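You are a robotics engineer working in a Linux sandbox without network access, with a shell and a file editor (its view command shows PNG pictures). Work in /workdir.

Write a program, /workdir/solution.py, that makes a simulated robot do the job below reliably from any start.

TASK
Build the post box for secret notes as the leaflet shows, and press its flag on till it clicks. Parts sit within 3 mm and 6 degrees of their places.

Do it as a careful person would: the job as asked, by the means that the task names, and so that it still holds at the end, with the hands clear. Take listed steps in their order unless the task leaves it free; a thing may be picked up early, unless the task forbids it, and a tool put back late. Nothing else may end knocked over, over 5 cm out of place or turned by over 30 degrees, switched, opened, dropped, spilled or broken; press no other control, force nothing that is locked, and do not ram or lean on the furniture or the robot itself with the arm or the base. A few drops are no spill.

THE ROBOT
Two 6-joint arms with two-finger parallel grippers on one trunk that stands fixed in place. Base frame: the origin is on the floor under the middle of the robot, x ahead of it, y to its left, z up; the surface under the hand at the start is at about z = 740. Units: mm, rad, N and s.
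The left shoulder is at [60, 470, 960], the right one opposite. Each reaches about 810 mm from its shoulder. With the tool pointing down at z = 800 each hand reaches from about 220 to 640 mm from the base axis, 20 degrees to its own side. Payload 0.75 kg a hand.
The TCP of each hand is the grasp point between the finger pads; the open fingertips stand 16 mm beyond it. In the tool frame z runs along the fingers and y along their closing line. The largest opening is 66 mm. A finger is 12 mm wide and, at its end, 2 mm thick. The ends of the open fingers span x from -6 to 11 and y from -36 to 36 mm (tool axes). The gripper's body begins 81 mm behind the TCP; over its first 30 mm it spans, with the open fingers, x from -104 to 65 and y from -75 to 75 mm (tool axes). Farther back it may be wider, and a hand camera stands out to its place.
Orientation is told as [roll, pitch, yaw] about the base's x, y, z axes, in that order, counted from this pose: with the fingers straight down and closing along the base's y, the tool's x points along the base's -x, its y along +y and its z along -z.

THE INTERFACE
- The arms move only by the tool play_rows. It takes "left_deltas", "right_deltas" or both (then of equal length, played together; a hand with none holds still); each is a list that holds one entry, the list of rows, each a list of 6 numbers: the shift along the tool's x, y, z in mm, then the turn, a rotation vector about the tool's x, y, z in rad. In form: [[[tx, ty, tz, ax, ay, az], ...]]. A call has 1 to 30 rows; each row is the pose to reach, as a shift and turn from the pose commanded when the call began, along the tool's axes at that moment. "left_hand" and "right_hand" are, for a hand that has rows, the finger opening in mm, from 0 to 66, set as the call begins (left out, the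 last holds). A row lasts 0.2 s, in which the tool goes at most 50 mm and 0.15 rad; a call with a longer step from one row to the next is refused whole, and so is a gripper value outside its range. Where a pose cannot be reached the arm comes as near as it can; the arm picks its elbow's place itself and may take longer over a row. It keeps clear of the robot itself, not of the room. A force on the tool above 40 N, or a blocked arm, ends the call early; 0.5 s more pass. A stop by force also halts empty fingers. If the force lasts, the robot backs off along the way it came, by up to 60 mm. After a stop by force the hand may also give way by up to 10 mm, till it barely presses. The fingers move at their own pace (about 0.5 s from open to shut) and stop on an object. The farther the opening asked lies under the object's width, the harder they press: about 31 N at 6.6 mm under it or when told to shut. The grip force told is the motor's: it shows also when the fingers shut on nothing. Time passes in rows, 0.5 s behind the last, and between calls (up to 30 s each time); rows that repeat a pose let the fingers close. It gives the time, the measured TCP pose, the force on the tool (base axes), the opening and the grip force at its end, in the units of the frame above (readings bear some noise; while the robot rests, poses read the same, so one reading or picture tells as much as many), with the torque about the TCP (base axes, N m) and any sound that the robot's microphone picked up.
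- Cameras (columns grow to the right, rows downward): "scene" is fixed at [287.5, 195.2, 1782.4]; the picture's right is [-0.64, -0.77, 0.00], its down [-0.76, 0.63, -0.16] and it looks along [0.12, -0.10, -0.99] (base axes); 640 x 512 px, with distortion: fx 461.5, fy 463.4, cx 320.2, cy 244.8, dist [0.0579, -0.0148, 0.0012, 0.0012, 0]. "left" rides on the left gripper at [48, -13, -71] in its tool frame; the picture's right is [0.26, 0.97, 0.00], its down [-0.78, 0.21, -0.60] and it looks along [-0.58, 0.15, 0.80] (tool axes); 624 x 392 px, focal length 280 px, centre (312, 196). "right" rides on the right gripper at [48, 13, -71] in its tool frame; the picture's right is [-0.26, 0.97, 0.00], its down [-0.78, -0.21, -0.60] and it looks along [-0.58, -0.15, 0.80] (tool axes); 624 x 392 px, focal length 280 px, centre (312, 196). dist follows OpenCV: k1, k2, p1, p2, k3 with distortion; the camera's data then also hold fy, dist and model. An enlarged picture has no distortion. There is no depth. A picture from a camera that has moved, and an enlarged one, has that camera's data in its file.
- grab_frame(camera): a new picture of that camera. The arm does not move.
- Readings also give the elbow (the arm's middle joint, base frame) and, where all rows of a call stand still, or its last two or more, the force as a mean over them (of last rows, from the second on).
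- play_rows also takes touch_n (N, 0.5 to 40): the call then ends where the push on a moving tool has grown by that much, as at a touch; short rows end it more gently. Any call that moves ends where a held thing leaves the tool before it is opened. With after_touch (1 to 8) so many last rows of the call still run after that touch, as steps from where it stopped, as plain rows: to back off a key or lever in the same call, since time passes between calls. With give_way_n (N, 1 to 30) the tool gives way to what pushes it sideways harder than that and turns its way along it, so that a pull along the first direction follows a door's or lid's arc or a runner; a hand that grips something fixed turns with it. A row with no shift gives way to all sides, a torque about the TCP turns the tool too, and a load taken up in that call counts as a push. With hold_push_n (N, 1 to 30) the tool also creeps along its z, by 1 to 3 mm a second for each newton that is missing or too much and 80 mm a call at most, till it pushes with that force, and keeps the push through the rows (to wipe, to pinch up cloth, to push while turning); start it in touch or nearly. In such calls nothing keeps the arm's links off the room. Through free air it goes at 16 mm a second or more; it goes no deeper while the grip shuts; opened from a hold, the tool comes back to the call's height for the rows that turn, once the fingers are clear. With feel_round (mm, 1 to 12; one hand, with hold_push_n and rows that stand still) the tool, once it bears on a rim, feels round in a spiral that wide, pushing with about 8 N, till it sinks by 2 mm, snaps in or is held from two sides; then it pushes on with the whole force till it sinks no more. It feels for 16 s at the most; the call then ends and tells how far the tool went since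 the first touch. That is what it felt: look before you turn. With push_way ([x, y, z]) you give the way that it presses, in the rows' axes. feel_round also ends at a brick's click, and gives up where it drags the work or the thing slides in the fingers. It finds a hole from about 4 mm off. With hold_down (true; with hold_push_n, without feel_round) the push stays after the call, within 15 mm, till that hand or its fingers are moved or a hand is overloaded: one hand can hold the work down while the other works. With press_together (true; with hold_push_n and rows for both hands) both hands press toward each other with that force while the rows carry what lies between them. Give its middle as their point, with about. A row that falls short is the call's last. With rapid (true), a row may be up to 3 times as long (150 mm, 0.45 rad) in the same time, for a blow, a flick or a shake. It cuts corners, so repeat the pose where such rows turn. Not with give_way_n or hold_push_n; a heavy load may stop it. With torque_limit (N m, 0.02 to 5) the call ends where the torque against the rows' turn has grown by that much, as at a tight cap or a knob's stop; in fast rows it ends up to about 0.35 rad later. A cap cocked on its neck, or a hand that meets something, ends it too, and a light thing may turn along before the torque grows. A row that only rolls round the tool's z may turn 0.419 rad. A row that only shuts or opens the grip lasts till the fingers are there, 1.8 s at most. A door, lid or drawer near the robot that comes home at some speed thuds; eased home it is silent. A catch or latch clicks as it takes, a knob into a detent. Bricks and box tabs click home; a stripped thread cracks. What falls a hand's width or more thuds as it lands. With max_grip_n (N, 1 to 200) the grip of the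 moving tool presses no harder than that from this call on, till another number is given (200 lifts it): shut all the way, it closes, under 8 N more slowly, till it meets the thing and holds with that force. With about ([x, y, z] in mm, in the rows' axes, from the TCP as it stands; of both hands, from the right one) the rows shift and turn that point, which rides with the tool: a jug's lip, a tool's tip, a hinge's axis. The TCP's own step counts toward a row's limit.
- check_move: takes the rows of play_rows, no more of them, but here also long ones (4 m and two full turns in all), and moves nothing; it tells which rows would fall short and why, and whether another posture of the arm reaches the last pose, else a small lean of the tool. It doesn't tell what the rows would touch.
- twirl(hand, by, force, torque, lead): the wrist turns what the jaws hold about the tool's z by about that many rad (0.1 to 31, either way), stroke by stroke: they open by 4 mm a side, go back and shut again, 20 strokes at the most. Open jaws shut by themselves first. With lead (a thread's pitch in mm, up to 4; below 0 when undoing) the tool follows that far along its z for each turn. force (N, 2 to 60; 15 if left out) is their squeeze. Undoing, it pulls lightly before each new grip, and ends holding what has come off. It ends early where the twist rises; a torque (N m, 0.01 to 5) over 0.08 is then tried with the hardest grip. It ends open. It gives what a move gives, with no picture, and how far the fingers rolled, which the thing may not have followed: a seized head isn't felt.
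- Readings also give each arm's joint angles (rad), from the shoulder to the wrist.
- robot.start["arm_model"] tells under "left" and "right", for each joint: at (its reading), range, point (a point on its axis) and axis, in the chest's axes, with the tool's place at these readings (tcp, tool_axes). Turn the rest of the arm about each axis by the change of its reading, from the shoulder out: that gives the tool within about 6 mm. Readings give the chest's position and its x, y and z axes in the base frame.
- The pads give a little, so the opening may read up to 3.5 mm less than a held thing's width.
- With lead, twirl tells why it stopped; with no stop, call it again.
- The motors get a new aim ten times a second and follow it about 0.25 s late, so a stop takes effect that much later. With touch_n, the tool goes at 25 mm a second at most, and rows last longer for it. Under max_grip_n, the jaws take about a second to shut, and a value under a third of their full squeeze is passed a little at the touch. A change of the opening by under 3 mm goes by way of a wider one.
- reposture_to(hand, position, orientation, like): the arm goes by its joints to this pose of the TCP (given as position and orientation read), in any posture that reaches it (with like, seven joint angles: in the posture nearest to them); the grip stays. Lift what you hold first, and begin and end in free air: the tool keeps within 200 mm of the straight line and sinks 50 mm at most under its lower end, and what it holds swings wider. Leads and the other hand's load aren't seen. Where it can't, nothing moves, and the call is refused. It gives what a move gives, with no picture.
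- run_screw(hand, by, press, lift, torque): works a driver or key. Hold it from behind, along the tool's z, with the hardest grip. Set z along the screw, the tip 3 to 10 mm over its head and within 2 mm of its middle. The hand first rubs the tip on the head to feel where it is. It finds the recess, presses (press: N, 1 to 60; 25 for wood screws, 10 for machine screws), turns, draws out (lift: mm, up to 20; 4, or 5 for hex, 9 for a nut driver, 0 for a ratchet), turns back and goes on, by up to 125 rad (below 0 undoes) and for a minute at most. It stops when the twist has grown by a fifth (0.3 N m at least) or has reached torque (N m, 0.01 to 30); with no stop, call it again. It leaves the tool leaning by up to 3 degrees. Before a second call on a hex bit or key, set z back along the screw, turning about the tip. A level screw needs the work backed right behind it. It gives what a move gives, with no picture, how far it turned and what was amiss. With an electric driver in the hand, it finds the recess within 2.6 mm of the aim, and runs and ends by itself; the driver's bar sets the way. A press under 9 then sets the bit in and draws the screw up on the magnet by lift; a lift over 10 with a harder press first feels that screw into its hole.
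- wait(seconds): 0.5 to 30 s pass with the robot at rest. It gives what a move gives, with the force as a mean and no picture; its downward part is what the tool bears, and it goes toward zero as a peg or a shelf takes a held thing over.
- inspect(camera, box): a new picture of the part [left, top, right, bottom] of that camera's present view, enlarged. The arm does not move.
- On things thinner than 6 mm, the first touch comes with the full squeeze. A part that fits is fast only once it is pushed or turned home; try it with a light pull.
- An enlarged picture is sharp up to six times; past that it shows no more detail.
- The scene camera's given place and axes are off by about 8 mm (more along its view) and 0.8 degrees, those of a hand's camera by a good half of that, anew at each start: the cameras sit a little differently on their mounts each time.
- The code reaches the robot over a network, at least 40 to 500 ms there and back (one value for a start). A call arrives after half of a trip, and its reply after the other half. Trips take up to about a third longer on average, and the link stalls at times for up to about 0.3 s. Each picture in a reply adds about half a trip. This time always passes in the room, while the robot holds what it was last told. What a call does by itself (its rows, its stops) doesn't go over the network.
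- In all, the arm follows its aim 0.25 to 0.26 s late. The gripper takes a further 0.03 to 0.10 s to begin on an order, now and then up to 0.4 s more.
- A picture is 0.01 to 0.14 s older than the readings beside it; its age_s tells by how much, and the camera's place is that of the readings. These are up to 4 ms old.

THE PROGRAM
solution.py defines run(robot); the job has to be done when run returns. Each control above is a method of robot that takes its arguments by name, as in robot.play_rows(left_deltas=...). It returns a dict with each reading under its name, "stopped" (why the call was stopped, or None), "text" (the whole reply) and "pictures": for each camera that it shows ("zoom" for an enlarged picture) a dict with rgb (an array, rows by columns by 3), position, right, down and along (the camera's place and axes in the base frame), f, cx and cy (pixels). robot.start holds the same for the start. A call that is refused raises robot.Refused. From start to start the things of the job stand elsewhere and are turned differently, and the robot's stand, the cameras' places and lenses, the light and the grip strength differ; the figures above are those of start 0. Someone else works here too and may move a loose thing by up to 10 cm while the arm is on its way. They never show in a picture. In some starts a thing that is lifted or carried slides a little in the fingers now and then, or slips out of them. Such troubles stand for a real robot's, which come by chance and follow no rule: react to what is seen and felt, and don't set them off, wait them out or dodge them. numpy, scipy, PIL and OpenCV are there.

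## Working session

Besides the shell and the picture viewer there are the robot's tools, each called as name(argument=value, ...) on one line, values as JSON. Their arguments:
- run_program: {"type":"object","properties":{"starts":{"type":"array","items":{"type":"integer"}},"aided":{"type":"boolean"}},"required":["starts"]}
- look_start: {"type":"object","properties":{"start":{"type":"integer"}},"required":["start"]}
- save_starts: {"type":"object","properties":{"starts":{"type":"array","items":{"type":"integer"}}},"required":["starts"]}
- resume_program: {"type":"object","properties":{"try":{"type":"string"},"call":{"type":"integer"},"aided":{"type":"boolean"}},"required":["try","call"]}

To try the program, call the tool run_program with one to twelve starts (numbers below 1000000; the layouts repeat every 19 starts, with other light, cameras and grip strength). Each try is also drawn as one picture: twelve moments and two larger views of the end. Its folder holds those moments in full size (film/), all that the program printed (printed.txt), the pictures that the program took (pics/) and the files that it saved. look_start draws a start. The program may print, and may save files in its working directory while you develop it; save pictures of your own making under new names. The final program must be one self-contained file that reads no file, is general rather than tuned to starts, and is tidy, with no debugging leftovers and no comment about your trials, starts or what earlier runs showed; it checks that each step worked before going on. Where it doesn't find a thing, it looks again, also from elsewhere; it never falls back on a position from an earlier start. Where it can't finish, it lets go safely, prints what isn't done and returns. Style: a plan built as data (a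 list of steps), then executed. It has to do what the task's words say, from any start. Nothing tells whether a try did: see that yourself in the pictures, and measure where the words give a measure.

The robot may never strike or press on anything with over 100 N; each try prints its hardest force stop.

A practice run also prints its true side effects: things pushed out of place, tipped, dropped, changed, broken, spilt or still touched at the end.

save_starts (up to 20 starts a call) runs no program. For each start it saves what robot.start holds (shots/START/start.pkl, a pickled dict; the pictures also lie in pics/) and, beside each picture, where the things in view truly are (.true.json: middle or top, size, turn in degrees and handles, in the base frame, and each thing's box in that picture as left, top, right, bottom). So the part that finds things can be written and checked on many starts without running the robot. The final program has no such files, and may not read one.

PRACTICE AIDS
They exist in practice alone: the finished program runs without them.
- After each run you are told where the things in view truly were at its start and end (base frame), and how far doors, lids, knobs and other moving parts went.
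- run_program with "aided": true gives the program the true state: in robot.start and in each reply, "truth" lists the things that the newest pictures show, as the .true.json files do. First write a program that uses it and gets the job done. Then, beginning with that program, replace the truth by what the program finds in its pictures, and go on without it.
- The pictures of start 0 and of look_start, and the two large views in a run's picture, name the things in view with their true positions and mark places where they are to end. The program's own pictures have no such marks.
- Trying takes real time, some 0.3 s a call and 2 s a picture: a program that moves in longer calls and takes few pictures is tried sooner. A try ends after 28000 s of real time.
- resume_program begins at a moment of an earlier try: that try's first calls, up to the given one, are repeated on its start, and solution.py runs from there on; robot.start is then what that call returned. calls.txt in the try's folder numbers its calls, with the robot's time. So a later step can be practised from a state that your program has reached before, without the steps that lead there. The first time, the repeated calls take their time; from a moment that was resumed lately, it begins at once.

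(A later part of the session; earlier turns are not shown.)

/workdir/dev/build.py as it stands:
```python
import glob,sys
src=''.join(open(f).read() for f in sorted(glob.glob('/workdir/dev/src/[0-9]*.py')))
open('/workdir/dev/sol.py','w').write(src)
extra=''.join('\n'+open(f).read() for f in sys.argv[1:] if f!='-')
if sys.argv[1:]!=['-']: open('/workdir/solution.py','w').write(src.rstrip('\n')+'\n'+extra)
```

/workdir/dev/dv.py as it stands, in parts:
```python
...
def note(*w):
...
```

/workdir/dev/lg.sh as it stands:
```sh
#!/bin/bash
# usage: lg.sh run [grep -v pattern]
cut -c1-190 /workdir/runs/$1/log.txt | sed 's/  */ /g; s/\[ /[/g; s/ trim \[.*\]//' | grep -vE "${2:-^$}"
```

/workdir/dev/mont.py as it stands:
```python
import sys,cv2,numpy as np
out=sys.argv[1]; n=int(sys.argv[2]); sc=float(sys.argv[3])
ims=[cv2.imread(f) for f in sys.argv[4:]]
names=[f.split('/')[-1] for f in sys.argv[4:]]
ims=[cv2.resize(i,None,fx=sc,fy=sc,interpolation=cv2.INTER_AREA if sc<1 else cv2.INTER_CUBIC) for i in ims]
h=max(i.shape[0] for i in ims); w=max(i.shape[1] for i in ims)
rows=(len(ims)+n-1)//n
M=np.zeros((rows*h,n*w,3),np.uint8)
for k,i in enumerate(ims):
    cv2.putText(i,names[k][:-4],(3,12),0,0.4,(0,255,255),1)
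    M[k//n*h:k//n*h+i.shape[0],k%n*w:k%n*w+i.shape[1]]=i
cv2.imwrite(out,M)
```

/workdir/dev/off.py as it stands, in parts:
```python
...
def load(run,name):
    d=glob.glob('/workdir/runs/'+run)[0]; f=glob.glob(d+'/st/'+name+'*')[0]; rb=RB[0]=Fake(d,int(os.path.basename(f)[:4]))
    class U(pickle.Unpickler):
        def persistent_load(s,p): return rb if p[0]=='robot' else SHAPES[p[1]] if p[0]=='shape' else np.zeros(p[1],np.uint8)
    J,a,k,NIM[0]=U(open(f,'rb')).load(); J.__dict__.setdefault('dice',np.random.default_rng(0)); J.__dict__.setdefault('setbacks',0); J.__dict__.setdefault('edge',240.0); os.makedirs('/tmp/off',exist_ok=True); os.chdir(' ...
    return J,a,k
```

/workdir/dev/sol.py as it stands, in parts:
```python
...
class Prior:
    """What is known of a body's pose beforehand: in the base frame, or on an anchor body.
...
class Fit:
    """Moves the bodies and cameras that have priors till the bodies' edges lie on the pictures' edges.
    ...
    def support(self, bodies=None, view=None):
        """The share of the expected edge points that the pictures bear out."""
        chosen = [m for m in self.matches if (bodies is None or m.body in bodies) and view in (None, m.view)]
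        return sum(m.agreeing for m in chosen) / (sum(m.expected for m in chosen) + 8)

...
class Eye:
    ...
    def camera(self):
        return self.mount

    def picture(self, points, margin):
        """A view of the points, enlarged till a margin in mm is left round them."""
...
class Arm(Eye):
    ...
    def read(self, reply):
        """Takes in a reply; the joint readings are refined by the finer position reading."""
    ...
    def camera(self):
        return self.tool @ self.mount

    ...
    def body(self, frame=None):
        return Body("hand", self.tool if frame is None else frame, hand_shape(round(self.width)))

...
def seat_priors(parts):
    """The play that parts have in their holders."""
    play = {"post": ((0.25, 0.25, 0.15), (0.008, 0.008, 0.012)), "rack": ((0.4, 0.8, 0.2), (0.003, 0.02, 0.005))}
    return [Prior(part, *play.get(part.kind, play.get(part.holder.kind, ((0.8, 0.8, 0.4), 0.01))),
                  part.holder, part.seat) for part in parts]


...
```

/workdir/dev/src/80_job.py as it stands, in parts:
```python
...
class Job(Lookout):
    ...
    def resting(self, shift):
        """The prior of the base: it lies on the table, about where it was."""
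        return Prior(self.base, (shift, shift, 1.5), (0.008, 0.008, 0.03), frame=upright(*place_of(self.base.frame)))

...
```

```bash
cd /workdir; cat dev/src/70_survey.py
```

```text
# ---------------------------------------------------------------- finding things

AREA_CORNERS = grid((220, 780), (-380, 420), (TABLE,))
# How each thing looks from afar: its colour, half its width, its middle's height, and the turn that looks the same.
BLOBS = {"base": (WOOD, 60, 12, QUARTER), "rack": (WHITE, 55, 12, np.pi), "roof": (RED, 55, 12, QUARTER),
         "post": (WOOD, 10, 45, 2 * np.pi), "flag": (WHITE, 9, 9, 2 * np.pi)}
ENOUGH = {"base": 0.6, "rack": 0.5, "roof": 0.6, "post": 0.63, "flag": 0.58}  # share of its edges that must be seen
LOOSE = (20, 20, 15), (0.2, 0.2, 0.3)  # the spreads of a fallen part's pose
NOTCH = grid((6.5, 7.5, 8.5), (-1, 0, 1), (POST_HEIGHT,))
PENNANT = np.array([(x, y, z) for x in (-0.5, 0.5) for y, z in PENNANT_OUTLINE])


def from_above(view, mask, height):
    """A mask of a picture as a map of the table, taking all that it shows to be at this height."""
    pixels = view.project(np.dstack([AREA, np.full(AREA.shape[:2], TABLE + height)]))
    return mask[view.index(pixels)] & view.inside(pixels, 0)


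def covered_by(view, bodies, margin):
    """The part of a picture that the bodies take up, with a margin in mm."""
    mask = np.zeros(view.robot.shape, np.uint8)
    for body in bodies:
        hull = cv2.convexHull(np.round(view.project(apply(body.frame, body.shape.points))).astype(np.int32))
        cv2.fillPoly(mask, [hull], 1)
        cv2.polylines(mask, [hull], True, 1, int(2 * margin * view.scale(body.middle)) + 1)
    return mask > 0


def grooves_facing(view, post):
    """The frame of a post, turned about its axis to where its grooves are seen."""
    def notch(frame):
        spots = [view.project(apply(frame, NOTCH + (0, y, 0))) for y in (-5.5, 0, 5.5)]
        left, middle, right = np.log(view.sample(np.array(spots)).mean(1) + 20)
        return min(norm(middle - left), norm(middle - right), 0.6)

    frames = [post.frame @ way for way in FOUR_WAYS]
    notches = np.array([notch(frame) for frame in frames])
    scores = notches + np.roll(notches, -1)
    return frames[scores.argmax()] if scores.max() > scores[0] + 0.15 else post.frame


def pennant_facing(view, flag, most=180):
    """The frame of the flag, turned about its axis by up to most degrees till its pennant covers the most yellow."""
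    gains = view.yellowness - np.where(view.robot, 0.2, 0.35)

    def gain(frame):
        hull = cv2.convexHull(np.round(view.project(apply(frame, PENNANT)) * 16).astype(np.int32))
        return gains[cv2.fillConvexPoly(np.zeros(gains.shape, np.uint8), hull, 1, cv2.LINE_8, 4) > 0].sum()

    frames = [flag.frame @ pose(rotation=spin(angle)) for angle in np.radians(np.arange(-most, most))]
    scores = gaussian_filter1d([gain(frame) for frame in frames], 1.5) / view.scale(flag.middle) ** 2
    note("pennant", scores.max().round(1), scores[most].round(1), scores.argmax() - most)
    return frames[scores.argmax()] if scores.max() > 3 else flag.frame


def variants(part):
    """Poses that a fallen part might have instead: tipped up or down, and rolled about its axis."""
    across = unit(np.cross(part.frame[:3, 2] + (1e-6, 0, 0), UP))
    return [about(part.middle, across * tip) @ part.frame @ way for tip in (0, -0.2, 0.2, -0.45, 0.45)
            for way in FOUR_WAYS[:4 if part.kind == "post" else 1]]


class Lookout(Table):
    """Gets the arms about and finds the things with the cameras."""

    def __init__(self, robot):
        super().__init__([Arm(robot, name) for name in ("left", "right")])
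        self.arms[0].partner, self.arms[1].partner = self.arms[::-1]
        self.scene = Eye(robot, "scene")

    def travel(self, arm, goal, opening=None):
        floor = max(thing.corners[:, 2].max() for thing in self.things + [PLATFORM] if thing is not arm.load) + 22
        arm.follow(arm.route(goal, floor), opening=opening)

    def park(self, arm, azimuth=0.0):
        rest = pose(arm.shoulder + spin(azimuth) @ (240, 0, 40), spin(azimuth) @ DOWNWARD)
        if norm(arm.tool[:3, 3] - rest[:3, 3]) > 40:
            self.travel(arm, rest)

    def clear_the_view(self):
        """Parks the arms where they hide least of the table from the scene camera."""
        eye = self.scene.camera[:3, 3]

        def aside(arm, azimuth):
            hand = arm.shoulder + grid((0,), (0,), (40, 140, 240, 300)) + spin(azimuth)[:, 0] * 240
            shadow = eye + (hand - eye) * (TABLE - eye[2]) / np.minimum(hand[:, 2:] - eye[2], -20)
            return min((np.abs(shadow[:, :2] - (470, 20)) - (240, 340)).max(1).min(), 100)

        for arm in self.arms:
            self.park(arm, max((0.0, -1.4 * arm.side), key=lambda azimuth: aside(arm, azimuth)))

    def outlooks(self):
        """The cameras to search with, each brought to its place when its turn comes."""
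        self.clear_the_view()
        yield self.scene
        for across, elevation in ((0, 1.0), (170, 1.15), (-120, 0.85)):
            for arm in self.free_arms:
                target = np.array([450, across * arm.side, TABLE])
                toward = target - arm.shoulder
                self.park(arm.partner)
                self.travel(arm, arm.viewpoint(target, 400, math.atan2(toward[1], toward[0]), elevation), opening=OPEN)
                yield arm

    def locate(self, view, root, guesses, reach, others, spreads):
        """Fits a thing, with all that sits in it, to a view. The guessed frames are first slid by up to reach mm."""
        group, best = self.group(root), None

        def slid(frame, reach):
            self.put(root, frame)
            shift, merit = slide(view, [Contour(view, body, others) for body in group], reach * view.scale(root.middle))
            return merit, shifted(frame, view.at_height(view.project(root.middle) + shift, root.middle[2]) - root.middle)

        def fitted(reaches):
            prior = Prior(root, *spreads, pivot=pose(root.shape.middle, root.frame[:3, :3].T))
            return Fit([view], group, [prior, *seat_priors(group[1:])], others, reaches)

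        for _, frame in sorted((slid(guess, reach) for guess in guesses), key=lambda entry: -entry[0])[:5]:
            self.put(root, slid(frame, 8)[1])
            fit = fitted((12, 8, 6, 4, 3, 2))
            if root.kind in ("post", "flag") and tilt_of(root.frame) < 0.3:
                root.frame = (grooves_facing if root.kind == "post" else pennant_facing)(view, root)
                fit = fitted((8, 5, 3, 2))
            if best is None or fit.evidence > best[0]:
                best = fit.evidence, fit, [body.frame for body in group]
            if best[0] > 0.78:
                break
        for body, frame in zip(group, best[2]):
            body.frame = frame
        return best[1]

    def sight(self, eye, root, guesses, reach, others):
        """Takes a close picture of a thing near the guessed frames and stands it on the table where it is seen.
        Tells how well it is seen."""
        self.put(root, guesses[0])
        view = eye.picture(np.vstack([body.corners for body in self.group(root)]), reach + 10)
        fit = self.locate(view, root, guesses, reach, others, ((20, 20, 10), (0.02, 0.02, 0.3)))
        note(fit, "sight", eye.name, root.kind, root.position, np.degrees(yaw_of(root.frame)).round(1))
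        self.put(root, upright(*view.at_height(view.project(root.position), TABLE)[:2], yaw_of(root.frame)))
        crowded = any(norm(root.position - other.position) < 0.9 * (BLOBS[root.kind][1] + BLOBS[other.kind][1])
                      for other in others if other.kind in BLOBS and not other.holder)
        return 0.0 if crowded else fit.evidence

    def blobs(self, view, root, known):
        """The spots of the table where a picture shows the colours of a thing, apart from the known things."""
        colour, half, height, _ = BLOBS[root.kind]
        colours = [colour] + [part.shape.colour for part in self.group(root)[1:]]
        mask = view.masks[colours].any(0) & ~covered_by(view, known, 4)
        height = 45 if len(colours) > 1 else height
        filled = np.mean([from_above(view, mask, height * share) for share in (0.25, 0.6, 1, 1.4, 1.75)], 0) ** 2
        score = gaussian_filter(filled, half / 7) - 1.3 * gaussian_filter(filled, half / 2.5)
        for _ in range(5):
            spot = AREA[np.unravel_index(score.argmax(), score.shape)]
            if score.max() > 0.02:
                yield spot
            score[norm(AREA - spot, axis=2) < max(1.3 * half, 25)] = 0

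    def seek(self, eye, view, root, known):
        """Searches a view of the table for a thing; tells whether it was found. A part that isn't plainly seen
        to stand is also sought as fallen, first round its last known place."""
        if root.kind not in BLOBS:
            return False
        (_, half, _, period), was = BLOBS[root.kind], root.frame
        yaws = np.arange(-period / 2, period / 2, 1.0 if root.kind == "flag" else min(3.5 / half, 0.2)) + yaw_of(was)
        spots, best = list(self.blobs(view, root, known)), (ENOUGH[root.kind], was)
        for spot in spots:
            support = self.sight(eye, root, [upright(*spot, yaw) for yaw in yaws], 20 + half / 2, known)
            best = max(best, (support, root.frame), key=lambda entry: entry[0])
            if support > ENOUGH[root.kind] + 0.1:
                break
        if root.kind in LYING and was[0, 3] > 0:
            for spot, reach in [(was[:2, 3], 130)] + [(spot, 50) for spot in spots]:
                if best[0] < ENOUGH[root.kind] + 0.1:
                    support = self.sight_fallen(eye, root, spot, reach, known)
                    best = max(best, (support, root.frame), key=lambda entry: entry[0])
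        self.put(root, best[1])
        return best[1] is not was

    def sight_fallen(self, eye, part, spot, reach, others):
        """Looks round a spot for a part that lies, or stands on something; tells how well it is seen."""
        guesses = [upright(*spot, yaw, TABLE + BASE_TOP) @ rest
                   for yaw in np.arange(32) * np.pi / 16 for rest in [np.eye(4), *LYING[part.kind]]]
        view = eye.picture(grid(spot[:1], spot[1:], (TABLE, TABLE + 60)), reach + 40)
        self.locate(view, part, guesses, reach, others, LOOSE)
        fit = self.locate(eye.picture(part.corners, 25), part, variants(part), 12, others, LOOSE)
        note(fit, "fallen", eye.name, part.kind, part.middle, part.frame[:3, 2])
        return 0.0 if part.overlaps(others) else fit.evidence

    def look_at(self, arm, part, others, earlier=()):
        """Brings a hand's camera to where it has a good view of a part, unlike the earlier views."""
        points = apply(part.frame, part.shape.sparse)

        def drawbacks(frame):
            eye = (frame @ arm.mount)[:3, 3]
            alike = sum(unit(eye - part.middle) @ unit(view.camera.position - part.middle) for view in earlier)
            hidden = np.any([other.hides(points, eye, 0) for other in others], 0).mean()
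            return 3 * hidden + 2 * alike + norm(eye - part.middle) / 400 - unit(eye - part.middle)[2] + self.whim() / 2

        self.park(arm.partner)
        self.travel(arm, min(self.viewpoints(arm, part.middle), key=drawbacks), OPEN)

    def study(self, part, others):
        """Measures a fallen part from two sides; tells whether it is there."""
        arm, views, best = min(self.free_arms, key=lambda arm: norm(part.middle - arm.shoulder)), [], (0.0, part.frame)
        for _ in range(2):
            self.look_at(arm, part, others, views)
            views.append(arm.picture(part.corners, 35))
        others, second = [*others, arm.body()], views[1].camera.frame
        for first in views:
            views[1].camera.frame, part.frame = second, best[1]
            self.locate(first, part, variants(part), 25, others, LOOSE)
            priors = [Prior(part, 15, 0.3, pivot=pose(part.shape.middle)), Prior(views[1].camera, 1.5, 0.004)]
            fit = Fit(views, [part], priors, others, (12, 8, 6, 4, 3, 2), [[part]], 15)
            note(fit, "study", part.kind, part.middle, part.frame[:3, 2])
            merit = min(fit.evidence, *(fit.support(view=view) + 0.05 for view in views))
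            best = max(best, (merit, part.frame), key=lambda entry: entry[0])
        part.frame = best[1]
        return best[0] > 0.55 and not part.overlaps(others)

    def name_walls(self, eye, rack):
        """Finds which wall stands in which slot of the rack; tells whether all four are there."""
        self.put(rack, upright(*rack.position[:2], wrap(yaw_of(rack.frame), np.pi)))
        walls, kinds = self.group(rack)[1:], []
        view = eye.picture(np.vstack([body.corners for body in (rack, *walls)]), 15)
        for wall in walls:
            points = apply(wall.frame, grid((0,), np.arange(-28, 29, 4), (55, 62, 68, 72, 74)))
            spots = view.index(view.project(points))
            kinds.append(max(WALLS, key=lambda kind: view.masks[SHAPES[kind].colour][spots].mean()))
        note("walls", kinds)
        if sorted(kinds) != sorted([*WALLS, "blue wall"]):
            return False
        for wall, kind in zip(walls, kinds):
            wall.kind, wall.shape = kind, SHAPES[kind]
        return True

    def map_clutter(self, view):
        """Notes what else lies on the table, or may lie there unseen.
        What lies far off is taken to lean back from its front edge."""
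        bare = view.masks[GREEN] | covered_by(view, self.things, 8)
        taken = cv2.morphologyEx(from_above(view, ~bare, 0).astype(np.uint8), cv2.MORPH_OPEN, np.ones((4, 4))) > 0
        seen = from_above(view, np.ones_like(bare), 0)
        self.clutter = AREA[::3, ::3][(taken | ~seen)[::3, ::3]]
        self.edge = AREA[np.argmax(taken.sum(1) < 0.5 * seen.sum(1)), 0, 0]
        deep = cv2.morphologyEx(taken.astype(np.uint8), cv2.MORPH_OPEN, np.ones((15, 10))) > 0
        boxes = []
        for strip in range(0, AREA.shape[1], 12):
            spots = AREA[100:, strip:strip + 12][deep[100:, strip:strip + 12]]
            if len(spots):
                (x, low), high = spots.min(0), spots[:, 1].max()
                boxes += [((x + back, low, TABLE), (x + 200, high, TABLE + top))
                          for back, top in ((0, 50), (25, 110), (60, 280))]
        self.fixtures = [PLATFORM] + ([Body("stand", np.eye(4), block_shape(boxes))] if boxes else [])
        note("clutter", view, taken, self)
        note("edge", self.edge)

    def survey(self):
        """Makes sure where all things on the table are: first from the scene camera, then from the hands."""
        missing = self.standing

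        def known():
            return [thing for thing in self.things if (thing.holder or thing) not in missing]

        for eye in self.outlooks():
            for root in [root for root in missing if root.seen and not root.fallen]:
                was = root.frame
                others = [thing for thing in self.besides(*self.group(root), *self.fixtures) if (thing.holder or thing).seen]
                if self.sight(eye, root, [was], 14, others) > ENOUGH[root.kind]:
                    missing.remove(root)
                else:
                    self.put(root, was)
            view, fallen = eye.picture(AREA_CORNERS, 20) if missing or eye is self.scene else None, {}
            for root in list(missing):
                was = root.frame
                unnamed = any(part.kind == "wall" for part in self.group(root))
                if self.seek(eye, view, root, known()) and (not unnamed or self.name_walls(eye, root)):
                    root.seen = True
                    missing.remove(root)
                    fallen.update({root: was} if root.fallen else {})
            if eye is self.scene:
                self.map_clutter(view)
            for part, was in fallen.items():
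                if not self.study(part, [thing for thing in known() if thing is not part]):
                    part.frame = was
                    missing.append(part)
                elif part.kind == "post":
                    part.frame = min(part.frame, part.frame @ END_FOR_END, key=lambda foot: norm((foot - was)[:2, 3]))
                    note("foot", was[:3, 3], part.position, apply(part.frame, UP * 90))
            if not missing:
                return
        raise Trouble("can't find the " + " and the ".join(root.kind for root in missing))

    def find_parts(self):
        self.things = [Body(kind, upright(0, 0, 0)) for kind in ("base", "rack", "roof", *["post"] * 4, "flag")]
        self.base, rack = self.things[:2]
        for seat in RACK_SEATS:
            self.things.append(Body("wall", rack.frame @ seat))
            self.things[-1].holder, self.things[-1].seat = rack, seat
        self.survey()

    def viewpoints(self, arm, target):
        """The frames from which an arm's camera can look at a point."""
        toward = target - arm.shoulder
        frames = [arm.viewpoint(target, distance, math.atan2(toward[1], toward[0]) + swing, elevation)
                  for distance, swing, elevation in grid((220, 260, 300, 350), np.linspace(-1.5, 1.5, 11),
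                                                         np.linspace(0.55, 1.15, 5))]
        frames = [frame for frame in frames if arm.reaches(frame, 12) and arm.lowest(frame) > TABLE + 125
                  and clearance(frame, OPEN, self.fixtures) > 40]
        if not frames:
            raise Trouble("no place to look from")
        return frames

    def postures(self, arm):
        """Seven very different postures from which an arm's camera sees the base."""
        frames = self.viewpoints(arm, self.base.middle)
        joints = np.array([arm.inverse(frame) for frame in frames]) * (1, 1, 1, 1, 1, 0.5)
        chosen = [norm(joints - joints.mean(0), axis=1).argmin()]
        while len(chosen) < 7:
            chosen.append(norm(joints[:, None] - joints[chosen], axis=2).min(1).argmax())
        return [frames[i] for i in chosen[:1] + sorted(chosen[1:], key=lambda i: joints[i, 5])]

    def tune_arms(self):
        """Calibrates the arms and their cameras on the base, and brings the scene camera in line with them."""
        found, sightings, misfits = self.base.frame, [], []
        self.clear_the_view()
        in_scene = self.sight(self.scene, self.base, [found], 30, self.besides(self.base, *self.fixtures)) > 0.4
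        first = self.base.frame = self.base.frame if in_scene else found
        start = {body: body.frame for body in self.things}
        for arm in self.arms:
            self.park(arm.partner)
            for frame in self.postures(arm):
                self.travel(arm, frame)
                view = arm.picture(self.base.corners, 45 if sum(s.arm is arm for s in sightings) < 2 else 15)
                prior = Prior(view.camera, 20, 0.08)
                aim_camera(view, [self.base], self.things, 55, np.arange(-2, 3) * 0.04, (-0.06, 0, 0.06))
                fit = Fit([view], [self.base], [prior], self.things, (10, 7, 5, 4, 3, 2, 2))
                if fit.support() > 0.5:
                    sightings.append(Sighting(arm, self.base, fit, view))
                    misfits = calibrate(self.arms, sightings)
                    for body, was in start.items():
                        body.frame = self.base.frame @ inv(first) @ was
                else:
                    note(fit, "cal")
        note("misfits", misfits, self.base.position, np.degrees(yaw_of(self.base.frame)))
        tuned = self.base.frame
        if in_scene:
            self.scene.mount = tuned @ inv(first) @ self.scene.mount
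        self.survey()
        if norm(difference(self.base.frame, tuned) * (1, 1, 1, 0, 0, 100)) > 4:
            raise Trouble("the base has been moved")
        if any(sum(s.arm is arm and misfit < 4 for s, misfit in zip(sightings, misfits)) < 5 for arm in self.arms):
            raise Trouble("the hands' cameras don't agree on the base")
```

```bash
cd /workdir; cat dev/src/60_table.py
```

```text
# ---------------------------------------------------------------- the table

AREA = np.stack(np.meshgrid(np.arange(200.0, 860, 4), np.arange(-420.0, 460, 4), indexing="ij"), -1)


def note(*words):
    pass


def seat_priors(parts):
    """The play that parts have in their holders."""
    play = {"post": ((0.25, 0.25, 0.15), (0.008, 0.008, 0.012)), "rack": ((0.4, 0.8, 0.2), (0.003, 0.02, 0.005))}
    return [Prior(part, *play.get(part.kind, play.get(part.holder.kind, ((0.8, 0.8, 0.4), 0.01))),
                  part.holder, part.seat) for part in parts]


class Table:
    """What is known of the things on the table, and what the arms can do with them."""

    def __init__(self, arms):
        self.arms = arms
        self.things, self.fixtures, self.base = [], [PLATFORM], None
        self.clutter = np.zeros((0, 2))  # spots that aren't bare table, besides the things
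        self.edge = 0.0  # where the table begins
        self.setbacks, self.dice = 0, np.random.default_rng(0)

    def whim(self):
        """A little to add to a cost, so that a new try after a setback goes another way."""
        return self.dice.uniform(0, 0.5 * self.setbacks)

    @property
    def free_arms(self):
        return [arm for arm in self.arms if not arm.load]

    @property
    def standing(self):
        """The things that rest on the table itself."""
        return [thing for thing in self.things if not thing.holder and all(arm.load is not thing for arm in self.arms)]

    def group(self, body):
        """The base or rack that a body belongs to, or the body itself, followed by all that sits in it."""
        root = body.holder or body
        return [root] + [thing for thing in self.things if thing.holder is root]

    @property
    def box(self):
        return self.group(self.base)

    def loose(self, kind):
        return [thing for thing in self.things if thing.kind == kind and not thing.home]

    def besides(self, *bodies):
        return [body for body in self.things + self.fixtures if body not in bodies]

    def put(self, body, frame):
        """Notes that a body, with all that sits in it, is now at this frame."""
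        body.frame = frame
        for member in self.group(body)[1:]:
            member.frame = frame @ member.seat

    def near_clutter(self, frame, opening):
        """Whether a hand at this frame comes low over something whose height isn't known, or off the map."""
        corners, spots = apply(frame, hand_shape(opening).points), self.clutter[self.clutter[:, 0] > self.edge + 12]
        low = corners[(corners[:, 2] < TABLE + 60) & (corners[:, 0] > self.edge - 10), :2]
        return bool((norm(low[:, None] - spots, axis=2) < 22).any() or (np.abs(low[:, 1]) > -AREA[0, 0, 1]).any())

    def open_seats(self, kind):
        filled = [thing.seat[:3, 3] for thing in self.things if thing.home]
        return [seat for seat in SEATS[kind] if all(norm(seat[0][:3, 3] - place) > 5 for place in filled)]

    def ways(self, kind):
        """The arms, parts and grasps with which a loose part of this kind is held, or else can be picked up."""
        held = [(arm, arm.load, arm.grasp.at(inv(arm.grip))) for arm in self.arms if arm.load]
        askew = [part for part in self.loose(kind) if part.holder is self.base]
        return [way for way in held if way[1].kind == kind] or [
            (arm, part, grasp) for part in askew or self.loose(kind)
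            for arm, grasp in takings(self.free_arms, part, self.besides(part))]

    def choose(self, kind, ways):
        """The cost, arm, part, grasp and seat for the next part of this kind.
        The hardest of the handy seats comes first, and the parts that hem the base in."""
        choices = []
        for seat in self.open_seats(kind):
            options = [(seating_cost(arm, grasp, kind, self.base.frame @ frame, self.besides(part)),
                        arm, part, grasp, frame) for arm, part, grasp in ways for frame in seat]
            options.sort(key=lambda o: o[0] + norm(o[2].position - self.base.position) / 500 + self.whim())
            choices += options[:1]
        return min(choices, key=lambda choice: choice[0] if choice[0] > HANDY else -choice[0], default=(np.inf,))

    def building_costs(self, places, kind):
        """How awkward it is to finish the box with the base at each of the places; the next kind counts double."""
        total = np.zeros(len(places))
        for later in filter(self.loose, SEATS):
            if later == "flag":
                ways = list(itertools.product(self.arms, GRASPS[later]))
            else:
                ways = [(arm, grasp) for arm in self.arms for grasp in GRASPS[later]
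                        if any(arm.reaches(part.frame @ grasp.frame, 8) for part in self.loose(later))]
                ways = [(arm, arm.grasp.at(inv(arm.grip))) for arm in self.arms
                        if arm.load and arm.load.kind == later != "post"] or ways
            lift = pose(UP * (DEPTH[later] + HOVER / 2))
            for seat in SEATS[later] if later == "post" else self.open_seats(later):
                total += (0.5 if kind == "post" != later else 1.0) * reach_costs(
                    places, [(arm, grasp.cost, lift @ frame @ grasp.frame) for arm, grasp in ways for frame in seat])
        return total

    def choose_front(self, places, kind):
        """Makes the best side the base's front, as long as no wall is in. Gives the least building costs."""
        fronts = 1 if any(part.kind in WALLS for part in self.box) else 4
        turned = np.vstack([places + (0, 0, k * QUARTER) for k in range(fronts)])
        costs = self.building_costs(turned, kind).reshape(fronts, -1)
        way = FOUR_WAYS[costs[:, norm(places - place_of(self.base.frame), axis=1).argmin()].argmin()]
        self.base.frame = self.base.frame @ way
        for part in self.box[1:]:
            part.seat = inv(way) @ part.seat
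        return costs.min(0)

    def handles(self):
        """The arms, parts and grasps by which the base might be slid: by a socket's rim or by a part in it."""
        grasps = [(self.base, grasp) for grasp in GRASPS["base"]]
        grasps += [(part, grasp.through(part.seat)) for part in self.box[1:] for grasp in GRASPS[part.kind]
                   if grasp.cost < 1 and part.home]
        return [(arm, part, grasp) for arm in self.free_arms for part, grasp in grasps]

    def slide_path(self, kind, handy, stuck):
        """If the building gets much easier with the base elsewhere: the frames on the way there,
        and the parts that have to be cleared off it. Stuck parts are gone round."""
        here, steps = place_of(self.base.frame), np.array([12.5, 12.5, 0.2])
        low, high = (np.array([(305, -230, 0), (max(here[0] + 30, 560), 230, 0)]) - here) / steps
        cells = grid(*(np.arange(min(math.ceil(low[i]), 0), max(high[i], 0) + 0.1) for i in (0, 1)), np.arange(-4, 5))
        places, start = here + cells * steps, norm(cells, axis=1).argmin()
        costs, away = self.choose_front(places, kind), norm(cells * steps * (1, 1, 80), axis=1)
        grips = reach_costs(places, [(arm, grasp.cost, grasp.frame) for arm, _, grasp in self.handles()])
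        tolls, crossed = np.where(grips < OUT_OF_REACH, (1 + grips / 4) / 400, np.inf), {}
        for thing in [None] + [thing for thing in self.standing if thing is not self.base]:
            gap = gaps(places, 62, self.clutter if thing is None else footprint(thing))
            if thing is None or thing.kind == "rack":
                blocked = gap < np.minimum(gap[start] - 2 + 0.05 * away, 5)
                tolls += np.where(blocked, np.inf, np.maximum(18 - gap, 0) ** 2 / 12000)
            else:
                crossed[thing] = gap < np.minimum(gap[start] - 2 + 0.25 * away, 18)
                tolls += np.where(crossed[thing], np.inf if handy or thing in stuck else 1 / 120, 0)
        a, b = KDTree(cells).query_pairs(1.8, output_type="ndarray").T
        lengths = norm((places[a] - places[b]) * (1, 1, 80), axis=1) * np.minimum(tolls[a] + tolls[b], 100) / 2
        efforts, parents = dijkstra(coo_matrix((lengths, (a, b)), (len(cells),) * 2), False, start, True)
        totals = costs + efforts + 30 * tolls
        nodes = [totals.argmin()]
        if not totals[nodes[0]] < costs[start] - (2.0 if handy else 0.6) or \
                (handy and costs[nodes[0]] > costs.min() + 2.5):
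            return [], []
        while nodes[0] != start:
            nodes.insert(0, parents[nodes[0]])
        path = gaussian_filter1d(np.pad(cells[nodes], ((3, 3), (0, 0)), "edge"), 1.3, axis=0, mode="nearest")
        return ([upright(*place) for place in place_of(self.base.frame) + path * steps],
                [thing for thing in crossed if crossed[thing][nodes].any()])

    def best_handle(self, path):
        """The arm and grasp that take the base farthest along a path, and that part of the path."""
        others, options = self.besides(*self.box), []
        for arm, part, grasp in self.handles():
            if can_take(arm, self.base.frame, grasp, self.besides(part)):
                frames = list(itertools.takewhile(lambda frame: arm.reaches(frame @ grasp.frame, 2) and clearance(
                    frame @ grasp.frame, grasp.width, others) > 3, path))
                while frames and not can_take(arm, frames[-1], grasp, others):
                    frames.pop()
                if len(frames) > 5:
                    cost = grasp.cost + max(strain(norm(arm.wrist(frame @ grasp.frame))) for frame in frames)
                    options.append((cost + 4 * (1 - len(frames) / len(path)) + (len(frames) < len(path)),
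                                    arm, grasp, frames))
        return min(options, key=lambda option: option[0] + self.whim())[1:] if options else None

    def in_the_way(self, part):
        """Whether a small part stands where the box is to be built, too near it to be picked up later."""
        site = WORKSITE if self.loose("post") else self.base.position[:2]
        return norm(part.position[:2] - site) < 165

    def spare_place(self, arm, part, grasp, path=(), rest=np.eye(4)):
        """A free spot, off the base's path, where the arm can stand, or else rest, a part that it holds this way."""
        places = grid(np.arange(270, 600, 20), np.arange(-340, 350, 20), (0,))
        outlines = [footprint(thing) for thing in self.standing if thing is not part] + [self.clutter]
        outlines += [footprint(Body("base", frame))[::3] for frame in path[::2]]
        free = gaps(places, 0, np.vstack(outlines)) - norm(apply(rest, part.shape.corners[0])[:2])
        far = np.array([norm(places[:, :2] - each.shoulder[:2], axis=1) for each in self.arms])
        crowding = sum(np.maximum(200 - norm(places[:, :2] - site, axis=1), 0)
                       for site in (WORKSITE, self.base.position[:2], *(frame[:2, 3] for frame in path[-1:])))
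        costs = np.abs(far.min(0) - 440) / 100 - np.minimum(free, 70) / 25 + crowding / 20 \
            + norm(places[:, :2] - part.position[:2], axis=1) / 400
        for frame in path:
            free = np.minimum(free, norm(places[:, :2] - frame[:2, 3], axis=1) - 62)
        lift = max(2.6 - clearance(upright(0, 0, 0) @ rest @ grasp.frame, grasp.opening, []), 0)
        if lift > (6 if arm.load else 0):
            return None

        def awkwardness(frame):
            pointing_away = frame[:2, 2] @ (frame[:2, 3] - arm.shoulder[:2])
            return abs(norm(arm.wrist(frame @ grasp.frame)) - 400) + pointing_away

        for i in sorted(np.flatnonzero(free > 22), key=lambda i: costs[i])[:200]:
            frames = [upright(*places[i, :2], yaw) @ rest for yaw in np.arange(12) * np.pi / 6]
            for frame in sorted(frames, key=awkwardness):
                tool = shifted(frame @ grasp.frame, UP * lift)
                if all(arm.reaches(back, 8) and not self.near_clutter(back, grasp.opening)
                       and clearance(back, grasp.opening, self.besides(part)) > 2.5
                       for back in (tool, drawn_back(tool, 55), shifted(tool, UP * 60))):
                    return frame
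        return None

    def resting_place(self, arm, part, grasp, path=()):
        """Where a part that is held this way can be put down: upright if that can be done, else on its side."""
        rests = [np.eye(4)] + [rest for rest in LYING.get(part.kind, []) if (rest @ grasp.frame)[2, 2] < -0.6]
        frames = (self.spare_place(arm, part, grasp, path, rest) for rest in rests)
        return next((frame for frame in frames if frame is not None), None)

    def easiest(self, part):
        """The best few arms and grasps with which a part can be picked up."""
        def cost(arm, grasp):
            tool = part.frame @ grasp.frame
            return grasp.cost + strain(norm(arm.wrist(tool))) + 6 * self.near_clutter(tool, grasp.opening) + self.whim()

        return sorted(takings(self.free_arms, part, self.besides(part)), key=lambda way: cost(*way))[:20]

    def clearing(self, parts, path=()):
        """The arm, part and grasp with which one of the parts can be moved to a free spot."""
        ways = ((arm, part, grasp) for part in parts for arm, grasp in self.easiest(part))
        return next((way for way in ways if self.spare_place(*way, path) is not None), None)

    def righting(self, part):
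        """The arm, part and grasp with which a fallen part can be stood up, or at least laid on a free spot."""
        for _ in range(2):
            for place, (arm, grasp) in itertools.product((self.spare_place, self.resting_place), self.easiest(part)):
                if place(arm, part, grasp) is not None:
                    return arm, part, grasp
            if part.kind == "post":
                part.frame = part.frame @ END_FOR_END
        return None
```

```bash
cd /workdir; cat dev/dv.py; cat dev/dbg.py; python dev/build.py - ; cat > /tmp/e1.py <<'E'
exec(open('/workdir/dev/off.py').read())
J,a,k=load('043_start167','0344_examine')
arm,part=a
self=J
box, watcher = self.box, arm.partner
points = np.vstack([body.corners for body in box])
views = [arm.picture(points, 12), watcher.picture(points, 12)]
views[1].camera.frame = watcher.tool @ watcher.seen_mount
others = [*self.things, arm.body(), watcher.body()]
rest = [body for body in box if body is not part]
priors = [self.resting(10), Prior(views[1].camera, 4, 0.008), *seat_priors(rest[1:])]
f=Fit(views, box, priors + seat_priors([part]), others, ())
note(f,'pre',[ [round(f.support([b],v),2) for b in box] for v in views])
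f=Fit(views, box, priors + seat_priors([part]), others, (7, 5, 3, 2), [box], 10)
note(f,'seated',[ [round(f.support([b],v),2) for b in box] for v in views], [(m.agreeing,m.expected,m.all) for m in f.matches if m.body is part])
E
python /tmp/e1.py; ls -t /tmp/off | head; cat /tmp/off/log.txt | tail -3
```

```text
# development harness
import time,types,traceback
def deg(t): return np.r_[t[:3],np.degrees(t[3:])]
class Log:
    def __init__(s,robot):
        s.rb=robot; s.start=robot.start; s.Refused=robot.Refused; s.last=robot.start; s.n=0; s.clock=0
    def __getattr__(s,k):
        def f(**kw):
            r=getattr(s.rb,k)(**kw); s.last=r; s.n+=1; s.clock=r.get('clock',s.clock)
            if r.get('stopped'): print('   call',s.n,k,'STOPPED',r['stopped'][:200])
            for l in r['text'].split('\n'):
                if 'sound' in l or 'heard' in l or 'short' in l or 'reach' in l or 'thud' in l: print('   call',s.n,k,l[:200])
            return r
        return f
NIM=[0]; RB=[None]
def note(*w):
    rb=RB[0]; head='%4d %5.0f'%(rb.n,rb.clock)
    if isinstance(w[0],Fit):
        fit=w[0]; views=list(dict.fromkeys(m.view for m in fit.matches)); NIM[0]+=1
        cv2.imwrite('v%03d.jpg'%NIM[0],hcat([overlay(v,fit.matches,'%d %s %.2f'%(NIM[0],w[1],fit.support(view=v))) for v in views]),[1,92])
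        if w[1]=='gauge': print(head,'v%03d'%NIM[0],'gauge part',[round(fit.support([w[2]],v),2) for v in views],'box',[round(fit.support(w[3],v),2) for v in views],w[4:],'base',w[3][0].position,np.degrees(yaw_of(w[3][0].frame)).round(2))
        else: print(head,'v%03d'%NIM[0],w[1],'%.2f'%fit.support(),*w[2:])
    elif isinstance(w[0],Arm):
        a=w[0]; x=w[2] if len(w)>2 else None
        print(head,a.name[0],w[1],a.tool[:3,3] if x is None else deg(difference(a.tool,x) if x.ndim==2 else x),'F',a.force,'w',a.width,'trim',(a.trim[3:]*1000).round(0),*w[3:])
    elif w[0]=='clutter':
        view,taken,J=w[1:]; NIM[0]+=1; im=np.ascontiguousarray(view.rgb[:,:,::-1].astype(np.uint8))
        for p in view.project(np.c_[J.clutter,np.full(len(J.clutter),TABLE)]): cv2.circle(im,(int(p[0]),int(p[1])),1,(255,0,255),-1)
        for b in J.things:
            for p in view.project(apply(b.frame,b.shape.sparse)): cv2.circle(im,(int(p[0]),int(p[1])),0,(255,255,0),-1)
        cv2.imwrite('v%03d.jpg'%NIM[0],im); print(head,'v%03d'%NIM[0],'clutter',len(J.clutter))
    else: print(head,*w)
sys.modules.setdefault('solmod',types.ModuleType('solmod'))
for _n,_c in list(globals().items()):
    if isinstance(_c,type) and _c.__module__==__name__: _c.__module__='solmod'; setattr(sys.modules['solmod'],_n,_c)
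class Pk(pickle.Pickler):
    def persistent_id(s,o):
        if isinstance(o,Log): return ('robot',)
        if isinstance(o,Shape):
            for k,v in SHAPES.items():
                if v is o: return ('shape',k)
        if isinstance(o,np.ndarray) and o.ndim==3 and o.dtype==np.uint8: return ('rgb',o.shape)
def dumping(name):
    f=getattr(Job,name)
    def g(J,*a,**k):
        os.makedirs('st',exist_ok=True)
        with open('st/%04d_%s.pkl'%(RB[0].n,name),'wb') as o: Pk(o).dump((J,a,k,NIM[0]))
        return f(J,*a,**k)
    setattr(Job,name,g)
for _n in ('gauge','spot','examine','survey','make_room','study','stand_up'): dumping(_n)
_run=run
def run(robot):
    sys.stdout=open('log.txt','w',buffering=1); RB[0]=Log(robot); t=time.time()
    try: _run(RB[0])
    except Exception: traceback.print_exc(file=sys.stdout)
    print('real time',round(time.time()-t),'cpu',round(time.process_time()))
import json,pickle,os,sys
np.set_printoptions(precision=2,suppress=True,linewidth=220)
def cam_of(p): return Body('camera',pose(p['position'],Rotation.from_matrix(np.array([p['right'],p['down'],p['along']]).T).as_matrix()))
def loadpic(f):
    p=json.load(open(f[:-4]+'.json')); p['rgb']=cv2.imread(f)[:,:,::-1]; return p
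def overlay(view,matches,label=''):
    im=np.ascontiguousarray(view.rgb[:,:,::-1].astype(np.uint8))
    for m in matches:
        if m.view is not view: continue
        c=Contour(view,m.body,[x.body for x in matches])
        for p in c.pixels:
            if view.inside(p): cv2.circle(im,tuple(int(x) for x in np.round(p*8)),6,(255,0,255),-1,cv2.LINE_AA,3)
        if len(m.points):
            for p,o in zip(view.project(apply(m.body.frame,m.points)),m.offsets):
                if abs(o)<.7+.15*m.scale: cv2.circle(im,tuple(int(x) for x in np.round(p*8)),7,(255,255,0),-1,cv2.LINE_AA,3)
    cv2.putText(im,label,(4,im.shape[0]-6),0,.45,(0,255,255),1)
    return im
def hcat(ims):
    h=max(i.shape[0] for i in ims); return np.hstack([np.pad(i,((0,h-i.shape[0]),(0,0),(0,0))) for i in ims])
def vcat(ims):
    w=max(i.shape[1] for i in ims); return np.vstack([np.pad(i,((0,0),(0,w-i.shape[1]),(0,0))) for i in ims])
def tile(ims,n): return vcat([hcat(ims[i:i+n]) for i in range(0,len(ims),n)])
 346     0 v058 pre 0.35 [[0.68, 0.19, 0.28, 0.18, 0.6, 0.23, 0.05], [0.46, 0.04, 0.12, 0.0, 0.0, 0.17, 0.48]]
 346     0 v059 seated 0.80 [[0.85, 0.47, 0.31, 0.7, 0.84, 0.41, 0.83], [0.82, 0.55, 0.83, 0.58, 0.0, 0.41, 0.45]] [(16, 31, 36), (13, 24, 25)]
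v059.jpg
v058.jpg
s039_157_0084.jpg
s039_157_0061.jpg
s039_159_0546.jpg
s039_156_0440.jpg
s039_158_0462.jpg
s039_155_0467.jpg
s039_155_0089.jpg
s039_158_0080.jpgcat: /tmp/off/log.txt: No such file or directory
```

```bash
cd /workdir; python dev/mont.py /tmp/m.png 1 1.5 /tmp/off/v058.jpg /tmp/off/v059.jpg; grep -h examine runs/04[0-3]_*/log.txt | awk '{print $5,$6,$7}' | sort -k2 -n | head -30; grep -h examine runs/04[0-3]_*/log.txt | wc -l; grep -l "sit right" runs/0[34]*/log.txt
```

```text
0.63 0.0 0.11
0.86 0.46 0.42
0.87 0.53 0.58
0.85 0.6 0.62
0.88 0.66 0.75
0.79 0.68 0.68
0.92 0.7 0.75
0.87 0.71 0.73
0.82 0.72 0.72
0.87 0.73 0.84
0.83 0.74 0.71
0.88 0.74 0.79
0.89 0.75 0.84
0.87 0.76 0.78
0.88 0.76 0.81
0.79 0.77 0.76
0.81 0.77 0.77
0.84 0.77 0.81
0.87 0.77 0.77
0.82 0.78 0.78
0.85 0.78 0.77
0.85 0.78 0.83
0.86 0.78 0.78
0.86 0.78 0.81
0.88 0.78 0.74
0.90 0.78 0.78
0.92 0.78 0.78
0.82 0.79 0.74
0.84 0.79 0.76
0.86 0.79 0.8
191
runs/037_start131/log.txt
runs/038_start143/log.txt
runs/043_start167/log.txt
runs/043_start173/log.txt
```

View /tmp/m.png

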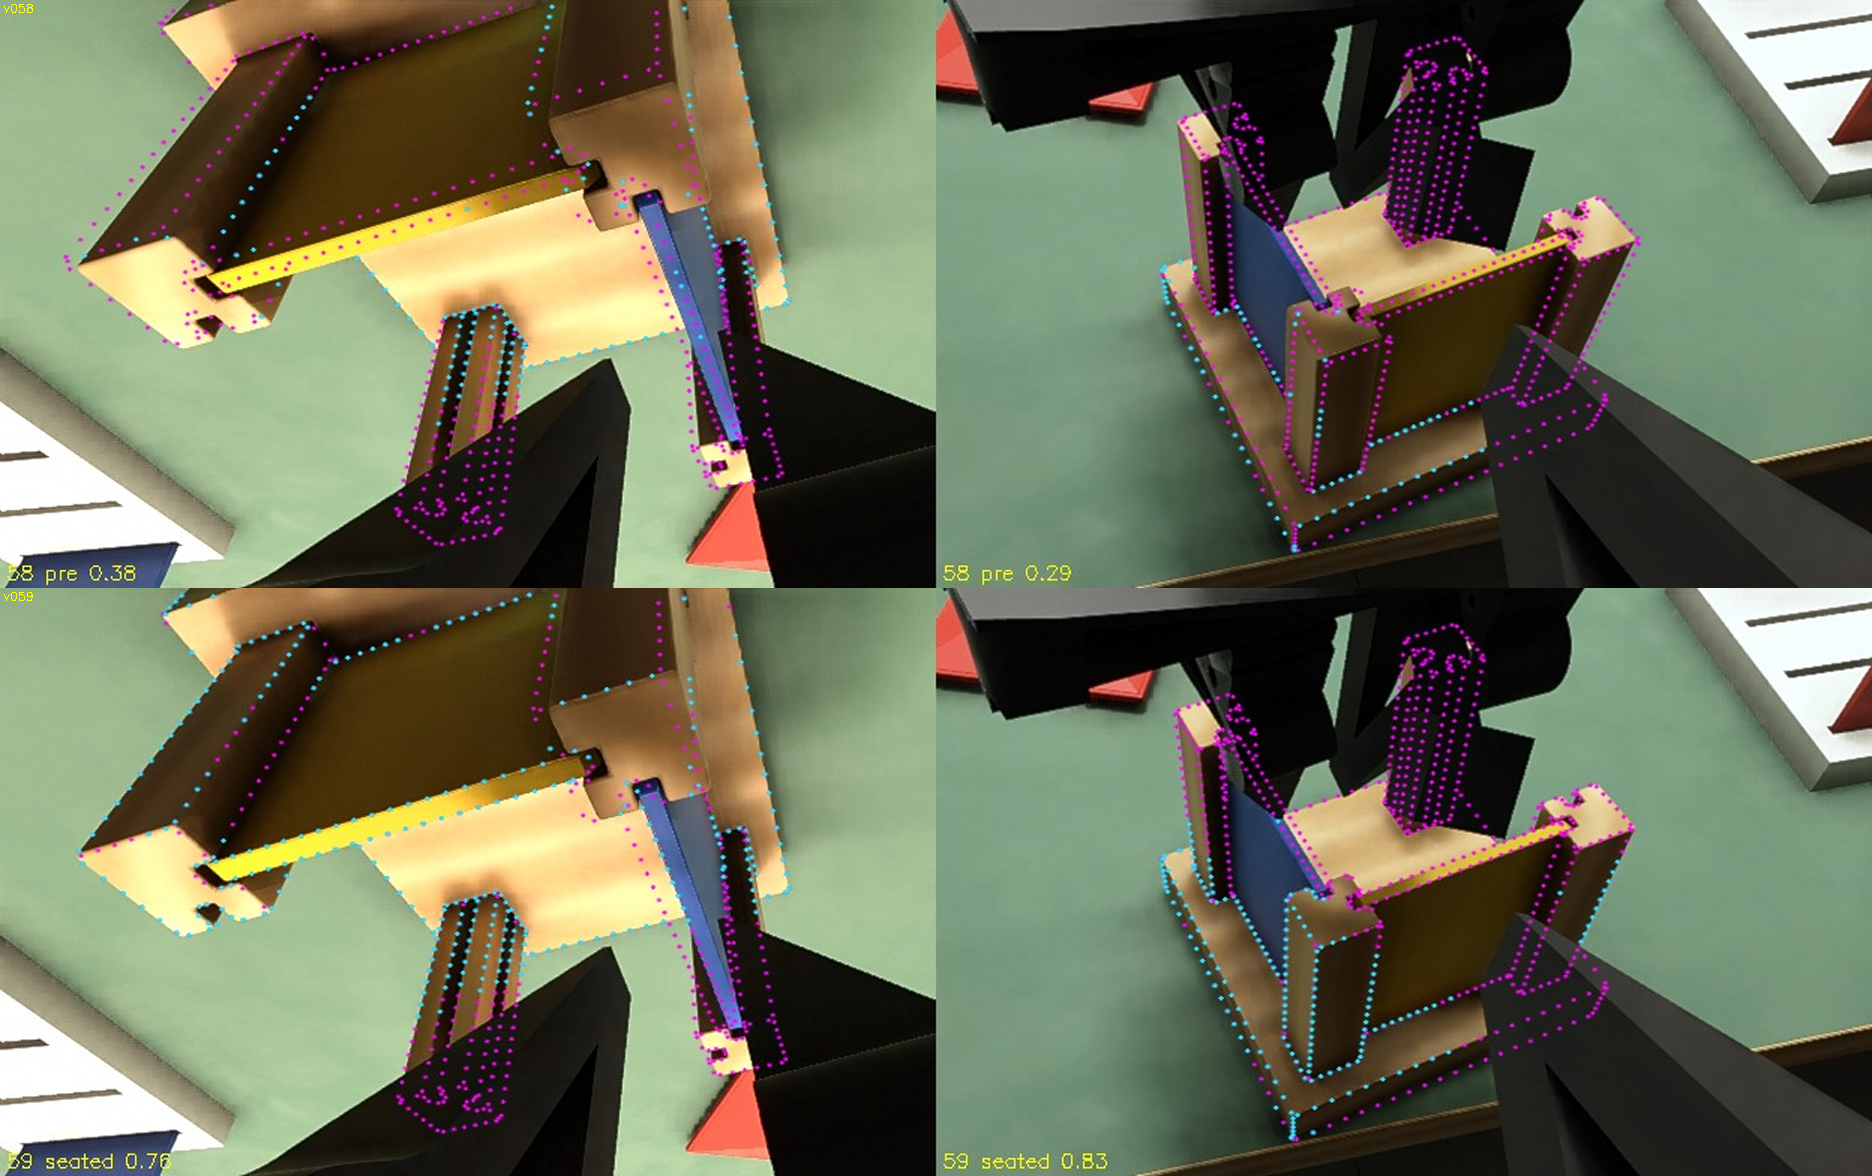

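```bash
cd /workdir; for r in 037_start131 038_start143 043_start173; do echo == $r; dev/lg.sh $r "sink|sight|pennant" | grep -B4 -A12 "sit right" | cut -c1-170; done
```

```text
== 037_start131
 355 818 r ready [-1.39 0.97 84.86 0.74 0.09 -0.22] F [-0.3 0.3 0.8] w 2.7
 362 833 v061 gauge part [0.5, 0.68] box [0.95, 0.88] (0, 5.0) base [331.71 0.28 739. ] -174.64
 362 833 r tried [0.52 0.29 70.67 0.8 -0.48 -0.2 ] F [0.8 0.2 2. ] w 2.7 71.1
 372 860 v062 examine 0.90 0.65 0.78 [-1.01 3.28 -2.05] [0.37 1.29 -0.22]
slide the first blue wall in at a side: the blue wall doesn't sit right
 379 874 v067 clutter 860
 379 874 build left blue wall 0.02 [324.63 39.47 757.96] [-0. -42. 20.] [0. 0. 61.] 10.0
 381 888 v068 spot 0.86 0.78 [322.57 39.61 757.21] 0.2
 384 895 l down [0.58 0.96 -0.15 0.42 0.14 -0.07] F [0.2 -1.9 1.4] w 18.3
 385 897 l closed [0.77 1.27 -1.22 0.38 0.04 -0.15] F [0.1 -2.4 6. ] w 2.9
 391 909 v069 gauge part [0.18, 0.8] box [0.88, 0.91] (0, 12) base [329.79 0.69 738.79] -174.32
 399 923 v070 gauge part [0.26, 0.63] box [0.91, 0.9] (0, 30) base [330.18 -0.05 739.56] -174.38
 399 923 l ready [0.62 0.93 84.56 0.5 0.3 -0.01] F [0.3 -0.6 0.9] w 2.9
 406 942 v071 gauge part [0.21, 0.71] box [0.92, 0.91] (0, 5.0) base [330.25 0.14 739.58] -174.22
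 406 942 l tried [-0.46 0.85 71.27 1. 0.9 0.02] F [0.7 0.4 1.8] w 2.9 71.9
 416 969 v072 examine 0.90 0.83 0.83 [-0.13 -0.05 -0.56] [0.08 -0.18 -0.14]
 416 969 build right blue wall 0.02 [491.02 -159.89 746. ] [0. 42. 20.] [0. 0. 61.] 10.0
== 038_start143
1467 3313 l ready [0.77 0.53 21.67 -0.24 -0.05 -0. ] F [-0.9 0.4 0.3] w 18.9
1474 3330 v726 gauge part [0.73, 0.8] box [0.7, 0.44] (0, 30) base [508.93 250.93 742.87] -30.33
1474 3330 l tried [-0.34 0.2 8.4 0.42 -0.15 0.1 ] F [-2.1 0.8 2. ] w 18.9 8.5
1481 3346 v727 examine 0.61 0.55 0.67 [1.4 -4.45 -0.69] [-3.48 -0.58 -1.48]
stand the second post in the base: the post doesn't sit right
1501 3356 v743 fallen 0.23 scene post [206.81 112.89 798.49] [-0.52 -0.07 0.85]
1503 3356 v744 fallen 0.13 scene post [304.46 195.08 799.49] [0.57 0.15 0.81]
1505 3356 v745 fallen 0.52 scene post [184.8 71.45 769.93] [0.3 -0.95 0. ]
1507 3356 v746 fallen 0.37 scene post [437.65 -266.48 813.18] [-0.19 0.14 0.97]
1509 3356 v747 fallen 0.34 scene post [810.22 71.48 822.92] [-0.01 0.03 1. ]
1511 3356 v748 fallen 0.75 scene post [453.98 221.35 798.41] [-0.16 0.11 0.98]
1518 3356 v754 fallen 0.33 scene post [186.86 112.58 808.41] [0.02 -0.03 1. ]
1520 3356 v755 fallen 0.22 scene post [317.47 204.44 794.4 ] [0.13 -0.08 0.99]
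1522 3356 v756 fallen 0.51 scene post [191.56 75.46 770.01] [-0.28 0.95 0.16]
1524 3356 v757 fallen 0.67 scene post [449.01 256.87 801.05] [0.48 0.87 0.13]
1526 3356 v758 fallen 0.23 scene post [436.75 -286.35 782.4 ] [-0.06 0.4 0.91]
1528 3356 v759 fallen 0.37 scene post [810.14 71.42 822.99] [-0.01 0.04 1. ]
== 043_start173
 338 960 r ready [0.31 -0.85 85.21 -0.31 -0.11 0.21] F [0.4 0.2 0.3] w 2.8
 345 977 v058 gauge part [0.84, 0.85] box [0.87, 0.91] ([0.91, 0.88, 0.88, 0.88, 0.65], 5.0, np.float64(0.7)) base [307.04 6.43 740.05] 22.37
 345 977 r tried [0.02 0.04 70.83 -0.19 -0.08 0.6 ] F [0.7 1.2 1. ] w 2.8 70.9
 357 1011 v059 examine 0.88 0.8 0.85 [-1.29 -4.07 -0.92] [-0.45 1.05 0.06]
slide the first blue wall in at a side: the blue wall doesn't sit right
 364 1023 v064 clutter 797
 364 1023 edge 200.0
 364 1023 build left blue wall 0.1 [295.98 46.71 759.08] [0. 42. 20.] [0. 0. 61.] 0.0
 367 1046 v065 spot 0.90 0.82 [297.67 47.01 759.22] -0.1
 372 1057 l down [0.36 0.8 -0.89 0.25 0.04 0.09] F [0.2 1.1 -1.6] w 18.1
 373 1059 l closed [-0.16 0.45 -0.61 0.13 0.3 0.29] F [-0.3 2.1 -0.1] w 2.7
 379 1074 v066 gauge part [0.68, 0.85] box [0.88, 0.91] ([0.78, 0.69, 0.84, 0.85, 0.86], 12, np.float64(0.7)) base [308.84 8.09 739.88] 22.09
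 385 1088 v067 gauge part [0.68, 0.83] box [0.89, 0.88] ([0.84, 0.8, 0.65, 0.8, 0.81], 5.0, np.float64(0.7)) base [308.97 8.2 740.03] 22.01
 385 1088 l ready [0.93 1.05 82.07 0.19 -0.21 -0.25] F [0. 1.4 0.3] w 2.7
 392 1104 v068 gauge part [0.67, 0.76] box [0.88, 0.88] ([0.76, 0.79, 0.8, 0.63, 0.76], 5.0, np.float64(0.8)) base [308.97 8.24 740.08] 21.91
 392 1104 l tried [0.17 1.24 70.46 0.7 -0.11 -0.12] F [0.8 -0.3 0.7] w 2.7 70.9
 404 1138 v069 examine 0.87 0.79 0.78 [-1.4 5.36 0.04] [1.31 1.3 -0.04]
```

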